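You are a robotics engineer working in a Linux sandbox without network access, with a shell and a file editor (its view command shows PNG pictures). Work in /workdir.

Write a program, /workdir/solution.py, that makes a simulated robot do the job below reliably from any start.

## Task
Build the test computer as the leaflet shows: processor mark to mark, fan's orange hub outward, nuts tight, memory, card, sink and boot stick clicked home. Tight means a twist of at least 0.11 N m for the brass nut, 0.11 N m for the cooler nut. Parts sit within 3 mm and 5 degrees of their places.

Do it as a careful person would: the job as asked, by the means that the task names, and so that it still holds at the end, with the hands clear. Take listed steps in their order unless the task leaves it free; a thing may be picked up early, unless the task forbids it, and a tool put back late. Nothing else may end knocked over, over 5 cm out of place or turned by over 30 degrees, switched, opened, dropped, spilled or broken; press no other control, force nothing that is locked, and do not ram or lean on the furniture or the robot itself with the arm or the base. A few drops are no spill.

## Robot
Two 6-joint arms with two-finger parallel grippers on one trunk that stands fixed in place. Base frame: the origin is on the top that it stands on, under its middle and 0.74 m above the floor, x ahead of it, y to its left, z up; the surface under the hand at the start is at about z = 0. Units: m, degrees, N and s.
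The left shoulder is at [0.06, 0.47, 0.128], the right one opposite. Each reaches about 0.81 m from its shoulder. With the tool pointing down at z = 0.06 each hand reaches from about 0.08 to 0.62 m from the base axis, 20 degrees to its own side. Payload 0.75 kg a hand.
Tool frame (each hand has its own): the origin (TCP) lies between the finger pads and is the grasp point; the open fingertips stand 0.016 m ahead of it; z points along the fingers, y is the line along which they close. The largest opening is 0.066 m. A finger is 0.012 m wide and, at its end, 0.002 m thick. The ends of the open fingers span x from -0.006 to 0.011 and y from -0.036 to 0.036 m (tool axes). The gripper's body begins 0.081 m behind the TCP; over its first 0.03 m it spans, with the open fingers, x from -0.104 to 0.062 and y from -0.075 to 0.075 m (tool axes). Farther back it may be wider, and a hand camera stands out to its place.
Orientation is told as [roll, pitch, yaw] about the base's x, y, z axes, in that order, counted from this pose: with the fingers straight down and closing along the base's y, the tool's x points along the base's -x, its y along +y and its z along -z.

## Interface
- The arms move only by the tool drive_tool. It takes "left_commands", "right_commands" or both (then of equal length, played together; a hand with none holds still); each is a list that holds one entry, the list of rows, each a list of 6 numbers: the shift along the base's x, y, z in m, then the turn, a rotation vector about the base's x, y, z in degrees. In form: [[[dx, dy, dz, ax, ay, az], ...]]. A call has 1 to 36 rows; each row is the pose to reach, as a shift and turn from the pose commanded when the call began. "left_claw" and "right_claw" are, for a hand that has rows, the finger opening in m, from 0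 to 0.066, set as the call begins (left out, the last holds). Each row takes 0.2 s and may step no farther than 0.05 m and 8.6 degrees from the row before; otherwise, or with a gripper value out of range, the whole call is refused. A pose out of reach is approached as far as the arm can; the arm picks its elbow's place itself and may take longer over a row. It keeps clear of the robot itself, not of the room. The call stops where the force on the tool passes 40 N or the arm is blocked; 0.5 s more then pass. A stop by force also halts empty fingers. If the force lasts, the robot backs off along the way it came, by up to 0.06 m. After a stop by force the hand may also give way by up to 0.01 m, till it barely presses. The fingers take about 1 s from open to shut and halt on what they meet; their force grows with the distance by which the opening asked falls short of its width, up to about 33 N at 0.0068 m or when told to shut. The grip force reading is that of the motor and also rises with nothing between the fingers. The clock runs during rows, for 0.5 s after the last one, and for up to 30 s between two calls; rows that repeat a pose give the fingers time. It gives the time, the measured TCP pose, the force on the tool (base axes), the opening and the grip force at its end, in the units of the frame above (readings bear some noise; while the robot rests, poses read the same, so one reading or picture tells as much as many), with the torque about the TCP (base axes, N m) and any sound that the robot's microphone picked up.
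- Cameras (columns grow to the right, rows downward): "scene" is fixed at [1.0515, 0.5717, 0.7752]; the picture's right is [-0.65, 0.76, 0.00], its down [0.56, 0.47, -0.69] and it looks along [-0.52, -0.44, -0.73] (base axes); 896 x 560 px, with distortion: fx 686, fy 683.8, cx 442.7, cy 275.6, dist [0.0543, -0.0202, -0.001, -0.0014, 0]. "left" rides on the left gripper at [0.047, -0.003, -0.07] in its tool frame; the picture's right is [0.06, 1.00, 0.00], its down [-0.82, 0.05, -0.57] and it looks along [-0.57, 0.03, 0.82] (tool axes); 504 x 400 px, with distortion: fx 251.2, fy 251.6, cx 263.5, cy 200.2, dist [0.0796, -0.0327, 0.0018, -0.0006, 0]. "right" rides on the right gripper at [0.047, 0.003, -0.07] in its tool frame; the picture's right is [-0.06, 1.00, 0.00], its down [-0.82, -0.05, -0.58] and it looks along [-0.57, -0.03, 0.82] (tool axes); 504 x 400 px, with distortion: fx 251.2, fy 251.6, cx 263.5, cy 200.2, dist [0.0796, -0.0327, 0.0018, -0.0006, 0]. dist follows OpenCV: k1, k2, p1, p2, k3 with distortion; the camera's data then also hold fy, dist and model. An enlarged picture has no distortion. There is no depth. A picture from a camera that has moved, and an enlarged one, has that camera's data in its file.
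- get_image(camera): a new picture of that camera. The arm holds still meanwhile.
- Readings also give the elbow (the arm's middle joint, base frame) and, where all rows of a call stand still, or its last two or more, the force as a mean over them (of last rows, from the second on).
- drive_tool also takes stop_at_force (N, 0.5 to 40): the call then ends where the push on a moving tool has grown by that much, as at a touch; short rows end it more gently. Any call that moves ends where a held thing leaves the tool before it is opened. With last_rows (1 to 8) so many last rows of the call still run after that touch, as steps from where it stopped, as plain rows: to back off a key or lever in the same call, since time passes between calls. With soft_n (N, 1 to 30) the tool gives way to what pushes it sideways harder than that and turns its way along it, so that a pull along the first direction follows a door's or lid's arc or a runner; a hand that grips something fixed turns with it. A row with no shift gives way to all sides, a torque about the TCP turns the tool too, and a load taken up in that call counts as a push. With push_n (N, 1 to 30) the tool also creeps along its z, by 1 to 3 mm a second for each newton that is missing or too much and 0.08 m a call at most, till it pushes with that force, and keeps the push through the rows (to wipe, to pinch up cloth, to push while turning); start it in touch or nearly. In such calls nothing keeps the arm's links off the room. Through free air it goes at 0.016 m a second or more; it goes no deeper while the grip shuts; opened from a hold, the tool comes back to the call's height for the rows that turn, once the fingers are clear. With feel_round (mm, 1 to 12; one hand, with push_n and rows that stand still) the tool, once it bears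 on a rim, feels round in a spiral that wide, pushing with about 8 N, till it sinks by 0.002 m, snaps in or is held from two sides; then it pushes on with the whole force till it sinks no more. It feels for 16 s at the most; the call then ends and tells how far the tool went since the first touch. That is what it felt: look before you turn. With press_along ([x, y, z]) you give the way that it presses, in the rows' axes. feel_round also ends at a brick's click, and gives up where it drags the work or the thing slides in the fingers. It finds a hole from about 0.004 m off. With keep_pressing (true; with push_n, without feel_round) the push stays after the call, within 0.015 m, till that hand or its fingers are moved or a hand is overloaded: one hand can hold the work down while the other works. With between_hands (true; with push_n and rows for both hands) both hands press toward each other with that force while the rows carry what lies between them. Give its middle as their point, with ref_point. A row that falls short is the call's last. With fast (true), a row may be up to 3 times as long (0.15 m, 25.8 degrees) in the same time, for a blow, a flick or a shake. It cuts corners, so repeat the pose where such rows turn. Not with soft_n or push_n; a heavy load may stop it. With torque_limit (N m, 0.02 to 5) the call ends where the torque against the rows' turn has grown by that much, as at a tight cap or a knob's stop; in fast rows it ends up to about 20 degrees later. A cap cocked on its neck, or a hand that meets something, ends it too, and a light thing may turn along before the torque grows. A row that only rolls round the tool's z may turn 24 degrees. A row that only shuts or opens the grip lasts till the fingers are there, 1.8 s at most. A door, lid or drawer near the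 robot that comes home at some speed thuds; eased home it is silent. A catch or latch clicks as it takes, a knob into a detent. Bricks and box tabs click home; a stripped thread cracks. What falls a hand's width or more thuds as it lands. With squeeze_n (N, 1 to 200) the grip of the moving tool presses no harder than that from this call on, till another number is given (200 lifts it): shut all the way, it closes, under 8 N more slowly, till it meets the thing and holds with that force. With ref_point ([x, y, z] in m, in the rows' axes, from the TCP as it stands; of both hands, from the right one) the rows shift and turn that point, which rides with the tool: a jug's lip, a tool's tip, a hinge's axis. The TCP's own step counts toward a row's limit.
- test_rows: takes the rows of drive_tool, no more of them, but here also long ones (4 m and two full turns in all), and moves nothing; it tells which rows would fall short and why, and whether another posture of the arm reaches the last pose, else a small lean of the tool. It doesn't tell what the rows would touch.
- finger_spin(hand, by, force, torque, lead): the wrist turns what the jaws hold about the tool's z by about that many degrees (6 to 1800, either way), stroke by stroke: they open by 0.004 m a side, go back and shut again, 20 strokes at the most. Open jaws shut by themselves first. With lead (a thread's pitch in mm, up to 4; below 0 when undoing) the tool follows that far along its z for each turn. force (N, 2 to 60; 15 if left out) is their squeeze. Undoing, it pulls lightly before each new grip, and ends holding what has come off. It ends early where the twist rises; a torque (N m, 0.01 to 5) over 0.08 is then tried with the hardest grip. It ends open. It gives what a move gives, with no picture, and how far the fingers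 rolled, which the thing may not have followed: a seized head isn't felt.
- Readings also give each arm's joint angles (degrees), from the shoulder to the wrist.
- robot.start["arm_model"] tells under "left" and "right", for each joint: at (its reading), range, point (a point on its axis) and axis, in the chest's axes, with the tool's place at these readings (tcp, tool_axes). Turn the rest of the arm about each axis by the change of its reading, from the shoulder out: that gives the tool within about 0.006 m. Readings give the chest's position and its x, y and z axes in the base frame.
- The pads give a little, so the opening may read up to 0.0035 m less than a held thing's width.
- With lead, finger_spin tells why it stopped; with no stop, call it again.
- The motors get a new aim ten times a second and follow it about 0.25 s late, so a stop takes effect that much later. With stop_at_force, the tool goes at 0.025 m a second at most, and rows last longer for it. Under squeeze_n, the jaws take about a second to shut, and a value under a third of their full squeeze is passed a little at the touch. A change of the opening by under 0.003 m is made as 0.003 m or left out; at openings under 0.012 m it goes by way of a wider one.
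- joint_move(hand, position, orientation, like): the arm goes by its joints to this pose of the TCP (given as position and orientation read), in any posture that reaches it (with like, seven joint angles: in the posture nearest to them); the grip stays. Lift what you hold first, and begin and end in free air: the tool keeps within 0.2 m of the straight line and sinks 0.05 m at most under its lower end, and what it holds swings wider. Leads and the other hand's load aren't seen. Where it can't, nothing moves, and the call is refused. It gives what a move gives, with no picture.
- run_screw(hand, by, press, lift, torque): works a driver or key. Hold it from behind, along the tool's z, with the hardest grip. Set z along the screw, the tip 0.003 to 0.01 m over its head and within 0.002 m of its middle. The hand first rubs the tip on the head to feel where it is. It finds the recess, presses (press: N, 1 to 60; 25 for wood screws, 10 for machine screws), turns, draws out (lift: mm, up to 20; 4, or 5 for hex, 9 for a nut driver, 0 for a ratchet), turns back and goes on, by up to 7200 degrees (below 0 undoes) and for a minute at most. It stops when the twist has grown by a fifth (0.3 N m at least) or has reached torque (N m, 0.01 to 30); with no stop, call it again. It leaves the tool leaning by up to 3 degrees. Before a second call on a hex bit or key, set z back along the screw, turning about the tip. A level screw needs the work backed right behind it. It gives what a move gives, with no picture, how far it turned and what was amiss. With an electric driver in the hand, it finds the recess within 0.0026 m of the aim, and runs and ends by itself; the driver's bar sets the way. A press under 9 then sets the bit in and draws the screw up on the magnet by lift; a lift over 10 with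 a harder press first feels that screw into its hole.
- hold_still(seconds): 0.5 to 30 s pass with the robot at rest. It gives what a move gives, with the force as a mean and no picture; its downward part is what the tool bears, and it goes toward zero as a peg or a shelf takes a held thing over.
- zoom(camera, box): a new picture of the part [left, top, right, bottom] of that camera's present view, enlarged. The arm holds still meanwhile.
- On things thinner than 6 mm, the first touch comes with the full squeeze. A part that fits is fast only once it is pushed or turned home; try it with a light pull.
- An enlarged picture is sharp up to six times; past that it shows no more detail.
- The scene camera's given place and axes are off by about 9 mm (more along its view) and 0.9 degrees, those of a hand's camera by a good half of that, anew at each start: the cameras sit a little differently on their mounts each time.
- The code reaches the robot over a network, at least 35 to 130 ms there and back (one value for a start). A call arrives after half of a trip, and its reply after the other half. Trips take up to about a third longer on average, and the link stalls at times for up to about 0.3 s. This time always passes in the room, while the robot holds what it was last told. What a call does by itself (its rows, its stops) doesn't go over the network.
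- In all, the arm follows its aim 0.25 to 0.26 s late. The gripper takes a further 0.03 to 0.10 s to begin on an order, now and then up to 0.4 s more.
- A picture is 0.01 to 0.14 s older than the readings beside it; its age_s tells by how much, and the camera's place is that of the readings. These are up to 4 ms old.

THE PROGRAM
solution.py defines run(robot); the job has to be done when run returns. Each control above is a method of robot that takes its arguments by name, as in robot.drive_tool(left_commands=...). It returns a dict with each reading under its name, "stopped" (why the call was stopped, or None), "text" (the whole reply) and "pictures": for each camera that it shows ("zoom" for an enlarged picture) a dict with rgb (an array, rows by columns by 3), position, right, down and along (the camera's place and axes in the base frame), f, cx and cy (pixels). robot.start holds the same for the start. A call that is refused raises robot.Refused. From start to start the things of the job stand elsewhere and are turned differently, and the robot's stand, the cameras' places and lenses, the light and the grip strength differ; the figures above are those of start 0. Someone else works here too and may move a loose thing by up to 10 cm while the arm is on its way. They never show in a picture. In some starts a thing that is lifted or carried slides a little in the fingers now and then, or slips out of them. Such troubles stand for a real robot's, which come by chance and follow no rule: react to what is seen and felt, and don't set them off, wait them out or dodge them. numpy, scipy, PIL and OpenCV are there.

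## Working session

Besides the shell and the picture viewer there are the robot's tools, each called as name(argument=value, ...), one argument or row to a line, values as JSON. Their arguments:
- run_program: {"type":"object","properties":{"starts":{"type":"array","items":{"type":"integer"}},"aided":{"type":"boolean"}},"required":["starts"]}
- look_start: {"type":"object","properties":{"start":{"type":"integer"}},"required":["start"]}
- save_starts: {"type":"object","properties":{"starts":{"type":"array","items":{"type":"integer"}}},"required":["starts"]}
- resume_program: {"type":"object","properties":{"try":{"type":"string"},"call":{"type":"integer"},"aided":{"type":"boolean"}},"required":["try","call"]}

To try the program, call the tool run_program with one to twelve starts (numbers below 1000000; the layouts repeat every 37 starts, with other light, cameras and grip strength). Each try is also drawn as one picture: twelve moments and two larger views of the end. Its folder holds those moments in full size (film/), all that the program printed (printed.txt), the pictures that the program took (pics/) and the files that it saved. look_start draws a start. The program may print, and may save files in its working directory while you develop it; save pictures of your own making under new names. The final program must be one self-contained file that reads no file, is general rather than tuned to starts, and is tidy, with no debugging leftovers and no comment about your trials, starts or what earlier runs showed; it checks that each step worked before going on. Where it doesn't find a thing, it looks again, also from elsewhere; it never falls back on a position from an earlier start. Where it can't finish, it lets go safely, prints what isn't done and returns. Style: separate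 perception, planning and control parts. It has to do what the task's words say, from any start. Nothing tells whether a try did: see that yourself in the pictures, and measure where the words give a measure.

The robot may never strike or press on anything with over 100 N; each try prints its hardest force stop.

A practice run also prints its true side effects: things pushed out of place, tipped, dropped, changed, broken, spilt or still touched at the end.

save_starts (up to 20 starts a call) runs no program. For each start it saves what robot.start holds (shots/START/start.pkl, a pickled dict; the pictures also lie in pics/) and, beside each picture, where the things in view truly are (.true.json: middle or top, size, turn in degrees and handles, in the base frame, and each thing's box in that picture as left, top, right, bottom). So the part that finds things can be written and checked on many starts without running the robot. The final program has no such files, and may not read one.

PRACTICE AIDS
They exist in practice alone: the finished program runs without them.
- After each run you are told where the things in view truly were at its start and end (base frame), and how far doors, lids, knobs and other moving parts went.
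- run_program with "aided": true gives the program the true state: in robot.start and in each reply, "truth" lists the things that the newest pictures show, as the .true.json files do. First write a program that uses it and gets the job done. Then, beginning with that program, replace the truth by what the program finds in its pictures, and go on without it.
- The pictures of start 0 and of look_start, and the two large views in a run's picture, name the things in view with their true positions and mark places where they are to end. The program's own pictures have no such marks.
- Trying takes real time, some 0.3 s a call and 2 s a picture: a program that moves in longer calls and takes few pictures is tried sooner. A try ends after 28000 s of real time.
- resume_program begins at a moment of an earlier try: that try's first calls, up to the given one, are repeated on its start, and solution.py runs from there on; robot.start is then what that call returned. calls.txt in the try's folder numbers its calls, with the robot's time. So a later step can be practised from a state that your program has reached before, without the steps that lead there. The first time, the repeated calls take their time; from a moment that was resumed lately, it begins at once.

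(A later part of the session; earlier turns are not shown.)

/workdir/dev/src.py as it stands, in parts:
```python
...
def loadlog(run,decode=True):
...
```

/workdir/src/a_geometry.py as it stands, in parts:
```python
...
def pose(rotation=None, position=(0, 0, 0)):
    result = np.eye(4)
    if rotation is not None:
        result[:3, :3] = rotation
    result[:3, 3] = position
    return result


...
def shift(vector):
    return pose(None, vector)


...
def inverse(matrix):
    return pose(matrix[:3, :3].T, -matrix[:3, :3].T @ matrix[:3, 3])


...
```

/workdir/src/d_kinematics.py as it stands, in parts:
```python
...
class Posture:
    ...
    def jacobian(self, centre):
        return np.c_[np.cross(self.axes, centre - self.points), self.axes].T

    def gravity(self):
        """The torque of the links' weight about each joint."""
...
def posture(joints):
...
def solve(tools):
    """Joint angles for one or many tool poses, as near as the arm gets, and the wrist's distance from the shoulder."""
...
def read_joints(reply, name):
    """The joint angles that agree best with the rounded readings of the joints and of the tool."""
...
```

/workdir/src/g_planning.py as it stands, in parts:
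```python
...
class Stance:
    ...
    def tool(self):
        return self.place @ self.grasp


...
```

```bash
cd /workdir && cat > dev/servo2.py <<'EOF'
from src import *
def seq(run,name):
    """joint-level aim and result of each joint_move"""
    L=loadlog(run,False); side=SIDES[name]; nom=shift(SHOULDER*[1,side,1]); q=None; out=[]
    for i,(n,k,r) in enumerate(L):
        if name+'_position' not in r: continue
        q1=read_joints(r,name)
        if n=='joint_move' and k['hand']==name:
            C=pose(Rotation.from_euler('xyz',k['orientation'],degrees=True).as_matrix()@DOWN,k['position'])
            aim,st=solve(inverse(nom)@C)
            out.append(dict(i=i,aim=aim,q0=q,q1=q1,st=st,t=r['t'],dt=r['t']-t,F=np.array(r[name+'_force']),M=np.array(r[name+'_torque'])))
        q=q1; t=r['t']
    return out
if __name__=='__main__':
    run,name,a,b=sys.argv[1:5]
    for d in seq(run,name):
        if int(a)<=d['i']<=int(b):
            P=posture(d['q1']); J=P.jacobian(P.tool[:3,3]); tau=J.T@np.r_[d['F'],d['M']]
            print(d['i'],f"{d['dt']:.1f} {d['st']:.3f}",'move',(d['q1']-d['q0'])/DEG,'aim-q',(d['aim']-d['q1']-SAG*P.gravity())/DEG,'tau',tau)
EOF
./py dev/servo2.py 013_start2 left 100 134 | sed 's/  */ /g'; ./py dev/servo2.py 013_start76 right 114 143 | sed 's/  */ /g'
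```

```text
100 1.5 0.558 move [-0. 1.07 0.05 -0.03 0.07 0.33] aim-q [-0.05 0.83 -0.22 0.26 -0.1 0.31] tau [-0.23 0.23 1.86 0.06 1.63 -0.07]
103 1.4 0.557 move [ 0.02 0.43 -0.01 -0.05 -0.19 0.07] aim-q [-0.07 0.7 -0.16 0.14 -0.35 -0.15] tau [-0.97 0.78 2.98 -0. 2.45 -0.06]
104 0.8 0.557 move [-0.01 0.02 -0.34 -0.11 0.33 0.03] aim-q [-0.04 -1.2 0.17 0.2 -0.43 -0.11] tau [ 0.02 2.56 1.04 0.25 -0.21 0.03]
105 0.8 0.558 move [ 0. -0.37 0.03 0.19 -0.65 0. ] aim-q [-0.05 0.16 -0.2 0.28 0.56 -0.08] tau [ 0.33 -0.58 -1.61 -0.15 -1.17 -0.02]
106 0.8 0.556 move [ 0.01 0.02 0.58 -0.23 -0.17 0.09] aim-q [-0.06 0.82 0.32 0.34 0.08 -0.17] tau [-0.11 -1.45 -1.28 -0.19 -0.46 -0.02]
107 0.7 0.556 move [-0.02 -0. 0.12 0.16 -0.22 -0.04] aim-q [-0.03 -0.18 0.33 0.23 0.13 -0.04] tau [ 0.56 -0.29 -1.85 -0.11 -1.54 -0.06]
108 0.9 0.557 move [-0.02 0.32 0.13 -0.04 -0.22 0.31] aim-q [-0.03 1.14 -0.28 0.2 0.16 0.09] tau [-0.14 -1.05 1.94 0.07 2.17 -0.09]
109 0.7 0.556 move [ 0.01 0.03 -0.04 -0.01 -0.02 -0.18] aim-q [-0.07 1.49 0.11 0.37 0.08 -0.36] tau [ 0.28 -4.79 -2.53 -0.23 -0.03 0.17]
110 0.9 0.557 move [-0.01 -0.66 0.04 0.07 0.43 -0.67] aim-q [-0.04 -0.98 -0.25 0.03 0.1 0.07] tau [ 0.35 1.69 0.15 0.21 -0.67 0.06]
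113 1.4 0.558 move [ 0.01 0.15 -0.09 -0.02 -0.34 0.48] aim-q [-0.06 0.95 -0.77 0.13 0.24 0.3 ] tau [-0.74 1.2 3.02 0.03 2.19 -0.09]
114 0.8 0.555 move [-0.01 0.05 0.32 0.07 -0.17 -0.02] aim-q [-0.04 -0.12 0.29 0.03 0.07 0.13] tau [ 0.62 -0.72 -2.18 -0.14 -1.62 -0.05]
115 0.8 0.555 move [ 0.01 -0.3 0.15 -0.16 -0.2 0.03] aim-q [-0.06 -0.89 0.3 0.26 0.1 0.08] tau [ 0.2 0.12 -2.41 -0.15 -2.18 -0.02]
116 0.8 0.554 move [-0.01 0. 0.41 0.09 -0.45 0.08] aim-q [-0.04 -0.02 0.11 0.01 0.34 0.03] tau [ 0.1 -0.59 -1.58 -0.13 -1.16 0. ]
117 0.8 0.555 move [ 0.02 -0.21 0.02 0.14 0.04 -0.01] aim-q [-0.07 -0.8 -0.29 -0.04 0.3 0.11] tau [ 0.02 1.3 -0.51 -0.03 -0.99 0.01]
118 0.8 0.555 move [ 0.01 0.41 0.02 -0.37 -0.16 0.58] aim-q [-0.06 1.31 -0.23 0.09 0.15 0. ] tau [ 0.67 -2.59 -0.65 0.05 0.58 -0.07]
119 0.8 0.554 move [ 0.07 0.19 -0.34 -0.15 0.38 -0. ] aim-q [-0.13 1.57 0.35 0.51 -0.26 -0.37] tau [-0.19 -4.08 0.12 -0.2 1.79 -0.02]
120 0.9 0.556 move [ 0.02 -0.23 -0.01 0.05 0.44 -0.37] aim-q [-0.07 -1.01 -0.27 0.05 0.11 -0.16] tau [ 0.06 2.08 0.63 0.23 -0.37 0.05]
121 0.7 0.556 move [-0.01 -0.06 -0.07 0.26 -0.07 0.03] aim-q [-0.04 -0.99 -0.21 0.2 0.01 0.07] tau [ 0.47 1.99 0.47 0.19 -0.45 -0.03]
122 0.9 0.556 move [-0.02 0. 0.05 -0.26 -0.4 0.01] aim-q [-0.03 0.96 -0.32 0.35 0.34 -0.3 ] tau [-0.36 -0.25 0.74 -0.06 0.83 -0.05]
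123 0.8 0.554 move [-0.07 -0.19 0.33 0.62 -0.15 -0.46] aim-q [ 0.02 -0.97 0.3 -0.18 0.09 0.14] tau [ 0.21 1.16 -1.29 -0.01 -1.7 0.03]
124 0.8 0.553 move [-0. -0.03 -0.04 -0.37 -0.2 0.5 ] aim-q [-0.05 -1.02 0.49 0.07 0.14 0.02] tau [ 0.64 0.1 -2.52 -0.08 -2.26 -0.05]
125 0.7 0.553 move [ 0.01 -0.4 0.72 -0.07 -0.4 -0.06] aim-q [-0.06 -0.75 0.06 0.28 0.34 -0.31] tau [ 0.65 -0.33 -3.24 -0.06 -2.68 0.08]
126 0.9 0.553 move [-0.02 0.44 -0.44 0.2 -0.1 -0.08] aim-q [-0.03 1.3 0.23 -0.07 -0.33 0.37] tau [-0.03 -2.64 1.27 0.07 2.24 -0.05]
127 0.8 0.554 move [ 0.03 0.22 -0.44 -0.05 0.46 0.17] aim-q [-0.1 1.71 0.46 0.38 0.27 -0.17] tau [-0.29 -4.9 -1.72 -0.27 0.59 0.01]
128 0.8 0.555 move [ 0.02 -0.21 0.02 -0.05 0.56 0.09] aim-q [-0.07 -0.91 -0.28 0.13 0.29 -0.6 ] tau [ 0.14 1.83 0.03 0.17 -0.81 0.05]
129 0.8 0.554 move [ 0.01 -0. 0.35 -0.18 -0.52 -0.31] aim-q [-0.06 0.04 0.11 -0.02 0.49 -0.17] tau [ 0.69 -0.71 -1.67 0.05 -1.21 0.01]
130 0.8 0.555 move [ 0.01 -0.09 0.02 -0.11 0.47 -0.05] aim-q [-0.06 -0.9 -0.32 0.18 0.16 -0. ] tau [ 0.33 2.07 0.08 0.21 -0.87 -0.02]
131 0.8 0.556 move [-0.01 0.03 -0.17 -0.07 -0.22 -0.02] aim-q [-0.04 -0. -0.69 0.15 0.18 0.36] tau [-0.52 2.2 2.27 0.16 1.09 -0.05]
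132 0.8 0.553 move [ 0.02 -0.08 0.08 0.17 0.17 0.05] aim-q [-0.07 -0.89 0.4 -0.1 -0.22 0.53] tau [ 0.39 0.5 -1.06 -0.08 -1.24 -0.08]
133 0.8 0.555 move [-0.01 0.14 0.01 0.01 -0.35 0.21] aim-q [-0.04 0.93 -0.21 0.06 0.3 -0.16] tau [-0.33 -0.28 1.23 0.04 1.18 0.05]
134 0.9 0.554 move [-0.19 0.49 -0.36 0.54 0.22 -0.47] aim-q [-0.46 0.96 0.21 0.64 -0.23 -0.48] tau [ 0.2 -2.89 -0.59 -0.09 0.8 0.05]
115 1.6 0.515 move [ 0.01 -0.6 0.03 0.27 0.5 -0.06] aim-q [-0.03 -0.9 0.1 -0.06 -0.14 -0.33] tau [ 0.14 1.38 0.33 0.04 -0.35 0.08]
116 0.9 0.517 move [-0.01 0.37 -0.31 -0.23 0.3 -0.12] aim-q [-0.01 1. -0.35 0.03 0.06 0.21] tau [-0.25 -0.19 1.99 -0.26 1.56 0.01]
117 0.9 0.518 move [ 0. 0.04 -0.02 0. -0.02 -0. ] aim-q [-0.02 1.12 -0.64 0.01 0.38 0.09] tau [ 0.39 -0.32 1.84 -0.06 1.52 -0.01]
118 0.9 0.518 move [ 0. 0.54 -0.33 -0.11 -0.02 0.02] aim-q [-0.02 0.65 -0.45 0.13 0.37 0.07] tau [ 0.33 0.96 2.46 -0.22 1.46 -0.06]
119 0.8 0.517 move [-0.01 -0.3 0.01 -0.07 0.24 -0.09] aim-q [-0.01 -1.1 -0.04 0.09 0.12 -0.42] tau [-0.06 0.9 -0.46 0.09 -0.77 0.11]
120 0.9 0.517 move [-0.03 0.33 -0.06 0.07 -0.03 -0.34] aim-q [ 0.01 1.16 0.08 0.13 -0.09 -0.45] tau [-0.15 -2.01 0.68 -0.02 1.31 0.06]
121 0.9 0.517 move [-0.02 0.03 -0.02 0.15 -0.07 -0.36] aim-q [ 0. 1.57 0.26 -0.16 0.2 -0.24] tau [ 0.59 -3.34 -0.2 0.29 1.11 0.04]
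122 0.9 0.517 move [ 0. -0.82 -0.04 0.02 0.43 1.53] aim-q [-0.02 -0.76 0.01 -0. 0.16 0.25] tau [-0.96 1.47 -0.26 -0.34 -0.9 -0.06]
123 0.9 0.520 move [-0. 0.62 -0.17 -0.03 -0.07 -0.94] aim-q [-0.02 0.95 -0.75 0.05 0.34 -0.4 ] tau [ 0.62 0.19 1.98 -0. 1.55 0.04]
124 0.8 0.520 move [ 0.01 0.32 -0.54 -0.06 0.49 -0.21] aim-q [-0.03 -0.31 -0.27 0.08 -0.23 -0.4 ] tau [0.61 1.59 1.81 0.04 0.77 0.05]
125 0.9 0.520 move [-0.01 -0.16 -0.03 0.12 0.21 -0.01] aim-q [-0.01 -0.94 0. -0.11 0.05 -0.01] tau [-0.6 1.03 -0.67 -0.17 -0.92 0.04]
126 0.9 0.520 move [ 0.01 0.08 0.01 0.07 -0.19 -0.42] aim-q [-0.03 0.92 -0.04 -0.05 0.15 -0.13] tau [ 0.06 -0.68 -0.35 0.1 0.08 0.05]
127 0.8 0.520 move [-0. 0.01 -0.03 -0.15 0.36 -0.04] aim-q [-0.02 -1.01 -0. 0.04 -0.12 0.05] tau [-0.16 1.51 0.41 -0.14 -0.36 -0.04]
128 0.9 0.520 move [-0.02 0.07 -0.04 0.01 -0.39 -0.02] aim-q [-0. 1.55 0.07 0.07 -0.06 -0.51] tau [-0.61 -3.89 -0.98 0.06 0.89 0.08]
129 0.9 0.515 move [-0.03 -0.48 0.98 0.28 -1.13 -0.09] aim-q [ 0.01 0.95 0.82 -0.13 -0.06 0.1 ] tau [-0.42 -5.22 -3.88 0.35 -0.8 -0.06]
130 0.9 0.517 move [-0.01 -0.31 0.05 0. 0.33 1.57] aim-q [-0.01 -0.85 -0.08 0.02 0.08 0.19] tau [-0.84 1.46 -0.1 -0.36 -0.72 -0.07]
131 0.9 0.518 move [ 0. 0.44 -0.26 -0. 0.14 -1.37] aim-q [-0.02 0.75 -0.31 0.18 0.04 -0.2 ] tau [ 0.25 0.12 2.44 -0.19 1.77 0.05]
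132 0.8 0.518 move [-0.03 -0.18 0.01 0.48 -0.04 -0.67] aim-q [ 0.01 -0.82 0.02 -0.24 0.22 0.18] tau [ 0.05 0.18 -1.76 0.21 -1.39 0.07]
133 0.9 0.516 move [-0.02 -0.08 0.1 -0.16 0.31 0.33] aim-q [ 0. 0.06 0.45 -0.05 -0.13 0.31] tau [-0.4 -0.12 -0.41 -0.18 -0.34 -0.09]
134 0.9 0.517 move [ 0. 0.14 -0.04 0.11 -0.2 0.02] aim-q [-0.02 0.8 0.08 -0.13 0.06 0.06] tau [ 0.12 -0.54 0.97 0.01 0.9 0.04]
135 0.9 0.517 move [-0.01 -0. 0.01 -0.07 0.07 0.02] aim-q [-0.01 -0.9 0.02 -0.09 0.08 0.06] tau [-0.62 1.62 0.19 -0.22 -0.6 0.03]
136 0.9 0.517 move [-0.1 0.39 -0.02 -0.05 -0.27 -0.44] aim-q [ 0.08 1.13 0.11 -0.04 0.03 -0.14] tau [ 0.56 -1.66 0.63 0.17 1.11 0.06]
137 0.8 0.517 move [-0.02 0.02 -0.02 0.07 0.04 -0.25] aim-q [ 0.01 1.54 0.33 0. 0.26 -0.35] tau [-0.33 -3.65 -1.01 0.09 0.57 0.03]
138 0.9 0.512 move [ 0.11 -0.8 1.55 0.04 -1.86 1.81] aim-q [ 0.39 -1.37 0.46 -0.08 0.26 0.41] tau [-1.44 1.69 -3.02 -0.15 -2.94 0.01]
139 0.9 0.513 move [ 0.02 -0.06 0.08 -0.04 -0.11 0.1 ] aim-q [ 0.04 -1.45 -0.05 0. 0.59 -0.74] tau [ 0.1 3.59 -1.35 0.25 -2.4 0.14]
140 0.8 0.513 move [-0.01 -0.64 0.01 0.05 0.48 -0.63] aim-q [ 0.07 -1.01 0.03 -0.08 0.18 -0.23] tau [ 0.08 0.76 -0.31 0.07 -0.6 0.05]
141 0.9 0.514 move [ 0.01 0.33 -0.11 -0.12 0.12 0.01] aim-q [ 0.05 0.78 -0.44 0.09 0.12 -0.01] tau [ 0.47 0.15 2.26 -0.09 1.66 -0.03]
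142 0.8 0.515 move [ 0.01 0.09 -0.13 -0.03 0.07 -0.05] aim-q [ 0.05 0.75 -0.46 -0.01 0.18 0.05] tau [-0.05 0.88 2.83 -0.32 1.77 -0.02]
143 0.9 0.515 move [-0. 0.08 -0.3 -0.16 0.14 0.05] aim-q [ 0.06 -0.28 -0.24 0.12 0.1 -0.05] tau [-0.17 0.85 0.71 -0.13 0.24 -0.02]
```

```bash
cd /workdir; ls -la . src dev runs | head -150; wc -l src/*.py
```

```text
.:
total 52
drwxr-xr-x  9 agent agent 4096 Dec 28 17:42 .
drwxr-xr-x 22 root  root  4096 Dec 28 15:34 ..
drwxr-xr-x  2 agent agent 4096 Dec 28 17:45 data
drwxr-xr-x  3 agent agent 4096 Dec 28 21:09 dev
drwxr-xr-x  2 agent agent 4096 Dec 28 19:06 pics
-rwxr-xr-x  1 agent agent  139 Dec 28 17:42 py
drwxr-xr-x 36 agent agent 4096 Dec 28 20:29 runs
drwxr-xr-x 22 agent agent 4096 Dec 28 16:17 shots
-rw-r--r--  1 agent agent  777 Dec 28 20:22 solution.py
drwxr-xr-x  2 agent agent 4096 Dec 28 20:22 src
drwxr-xr-x  3 agent agent 4096 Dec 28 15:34 start0

dev:
total 84
drwxr-xr-x 3 agent agent 4096 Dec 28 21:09 .
drwxr-xr-x 9 agent agent 4096 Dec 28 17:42 ..
drwxr-xr-x 2 agent agent 4096 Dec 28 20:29 __pycache__
-rw-r--r-- 1 agent agent 2911 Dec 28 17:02 ba.py
-rw-r--r-- 1 agent agent 1992 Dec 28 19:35 feas.py
-rw-r--r-- 1 agent agent 1131 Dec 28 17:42 fing.py
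-rw-r--r-- 1 agent agent  982 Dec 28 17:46 he.py
-rw-r--r-- 1 agent agent 1513 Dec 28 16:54 kin.py
-rw-r--r-- 1 agent agent 1996 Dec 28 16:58 lib.py
-rw-r--r-- 1 agent agent 5285 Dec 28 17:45 mfit.py
-rw-r--r-- 1 agent agent 3363 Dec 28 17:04 model0.py
-rw-r--r-- 1 agent agent 1188 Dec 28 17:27 model1.py
-rw-r--r-- 1 agent agent 5006 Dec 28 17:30 model2.py
-rw-r--r-- 1 agent agent 1297 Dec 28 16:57 mosaic.py
-rw-r--r-- 1 agent agent  382 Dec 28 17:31 rec.py
-rw-r--r-- 1 agent agent 1070 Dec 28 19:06 servo.py
-rw-r--r-- 1 agent agent 1022 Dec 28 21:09 servo2.py
-rw-r--r-- 1 agent agent 6763 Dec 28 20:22 src.py

runs:
total 144
drwxr-xr-x 36 agent agent 4096 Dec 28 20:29 .
drwxr-xr-x  9 agent agent 4096 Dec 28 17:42 ..
drwxr-xr-x  4 agent agent 4096 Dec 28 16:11 001_start0
drwxr-xr-x  4 agent agent 4096 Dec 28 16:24 003_start7
drwxr-xr-x  4 agent agent 4096 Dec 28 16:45 004_start7
drwxr-xr-x  4 agent agent 4096 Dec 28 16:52 005_start4
drwxr-xr-x  4 agent agent 4096 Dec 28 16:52 005_start7
drwxr-xr-x  4 agent agent 4096 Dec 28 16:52 005_start8
drwxr-xr-x  4 agent agent 4096 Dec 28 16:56 006_start0
drwxr-xr-x  4 agent agent 4096 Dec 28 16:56 006_start16
drwxr-xr-x  4 agent agent 4096 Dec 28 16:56 006_start18
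drwxr-xr-x  4 agent agent 4096 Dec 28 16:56 006_start4
drwxr-xr-x  4 agent agent 4096 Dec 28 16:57 006_start7
drwxr-xr-x  4 agent agent 4096 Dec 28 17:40 007_start0
drwxr-xr-x  4 agent agent 4096 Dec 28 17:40 007_start16
drwxr-xr-x  4 agent agent 4096 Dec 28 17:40 007_start4
drwxr-xr-x  4 agent agent 4096 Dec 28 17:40 007_start7
drwxr-xr-x  4 agent agent 4096 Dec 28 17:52 008_start0
drwxr-xr-x  4 agent agent 4096 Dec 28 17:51 008_start7
drwxr-xr-x  4 agent agent 4096 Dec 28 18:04 009_start0
drwxr-xr-x  4 agent agent 4096 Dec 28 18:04 009_start7
drwxr-xr-x  5 agent agent 4096 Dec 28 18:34 010_start0
drwxr-xr-x  5 agent agent 4096 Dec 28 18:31 010_start1
drwxr-xr-x  5 agent agent 4096 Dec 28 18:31 010_start12
drwxr-xr-x  5 agent agent 4096 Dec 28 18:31 010_start3
drwxr-xr-x  5 agent agent 4096 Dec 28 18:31 010_start5
drwxr-xr-x  5 agent agent 4096 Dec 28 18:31 010_start9
drwxr-xr-x  5 agent agent 4096 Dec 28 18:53 011_start2
drwxr-xr-x  5 agent agent 4096 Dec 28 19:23 012_start113
drwxr-xr-x  5 agent agent 4096 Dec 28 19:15 012_start2
drwxr-xr-x  5 agent agent 4096 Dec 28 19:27 012_start39
drwxr-xr-x  5 agent agent 4096 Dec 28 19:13 012_start76
drwxr-xr-x  5 agent agent 4096 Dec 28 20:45 013_start2
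drwxr-xr-x  5 agent agent 4096 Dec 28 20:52 013_start39
drwxr-xr-x  5 agent agent 4096 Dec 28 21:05 013_start76
drwxr-xr-x  5 agent agent 4096 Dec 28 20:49 013_start8

src:
total 140
drwxr-xr-x 2 agent agent  4096 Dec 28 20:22 .
drwxr-xr-x 9 agent agent  4096 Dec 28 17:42 ..
-rw-r--r-- 1 agent agent  8401 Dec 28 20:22 a_geometry.py
-rw-r--r-- 1 agent agent 11494 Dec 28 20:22 b_models.py
-rw-r--r-- 1 agent agent  5062 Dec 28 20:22 b_parts.py
-rw-r--r-- 1 agent agent 17795 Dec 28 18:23 c_vision.py
-rw-r--r-- 1 agent agent  3968 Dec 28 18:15 d_kinematics.py
-rw-r--r-- 1 agent agent  9611 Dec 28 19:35 e_estimate.py
-rw-r--r-- 1 agent agent  5101 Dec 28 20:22 f_eyes.py
-rw-r--r-- 1 agent agent 22740 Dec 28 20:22 g_planning.py
-rw-r--r-- 1 agent agent 10692 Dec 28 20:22 h_control.py
-rw-r--r-- 1 agent agent 14503 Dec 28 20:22 i_skills.py
-rw-r--r-- 1 agent agent  3594 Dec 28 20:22 j_job.py
   216 src/a_geometry.py
   217 src/b_models.py
   109 src/b_parts.py
   353 src/c_vision.py
    77 src/d_kinematics.py
   222 src/e_estimate.py
    90 src/f_eyes.py
   457 src/g_planning.py
   210 src/h_control.py
   278 src/i_skills.py
    62 src/j_job.py
  2291 total
```

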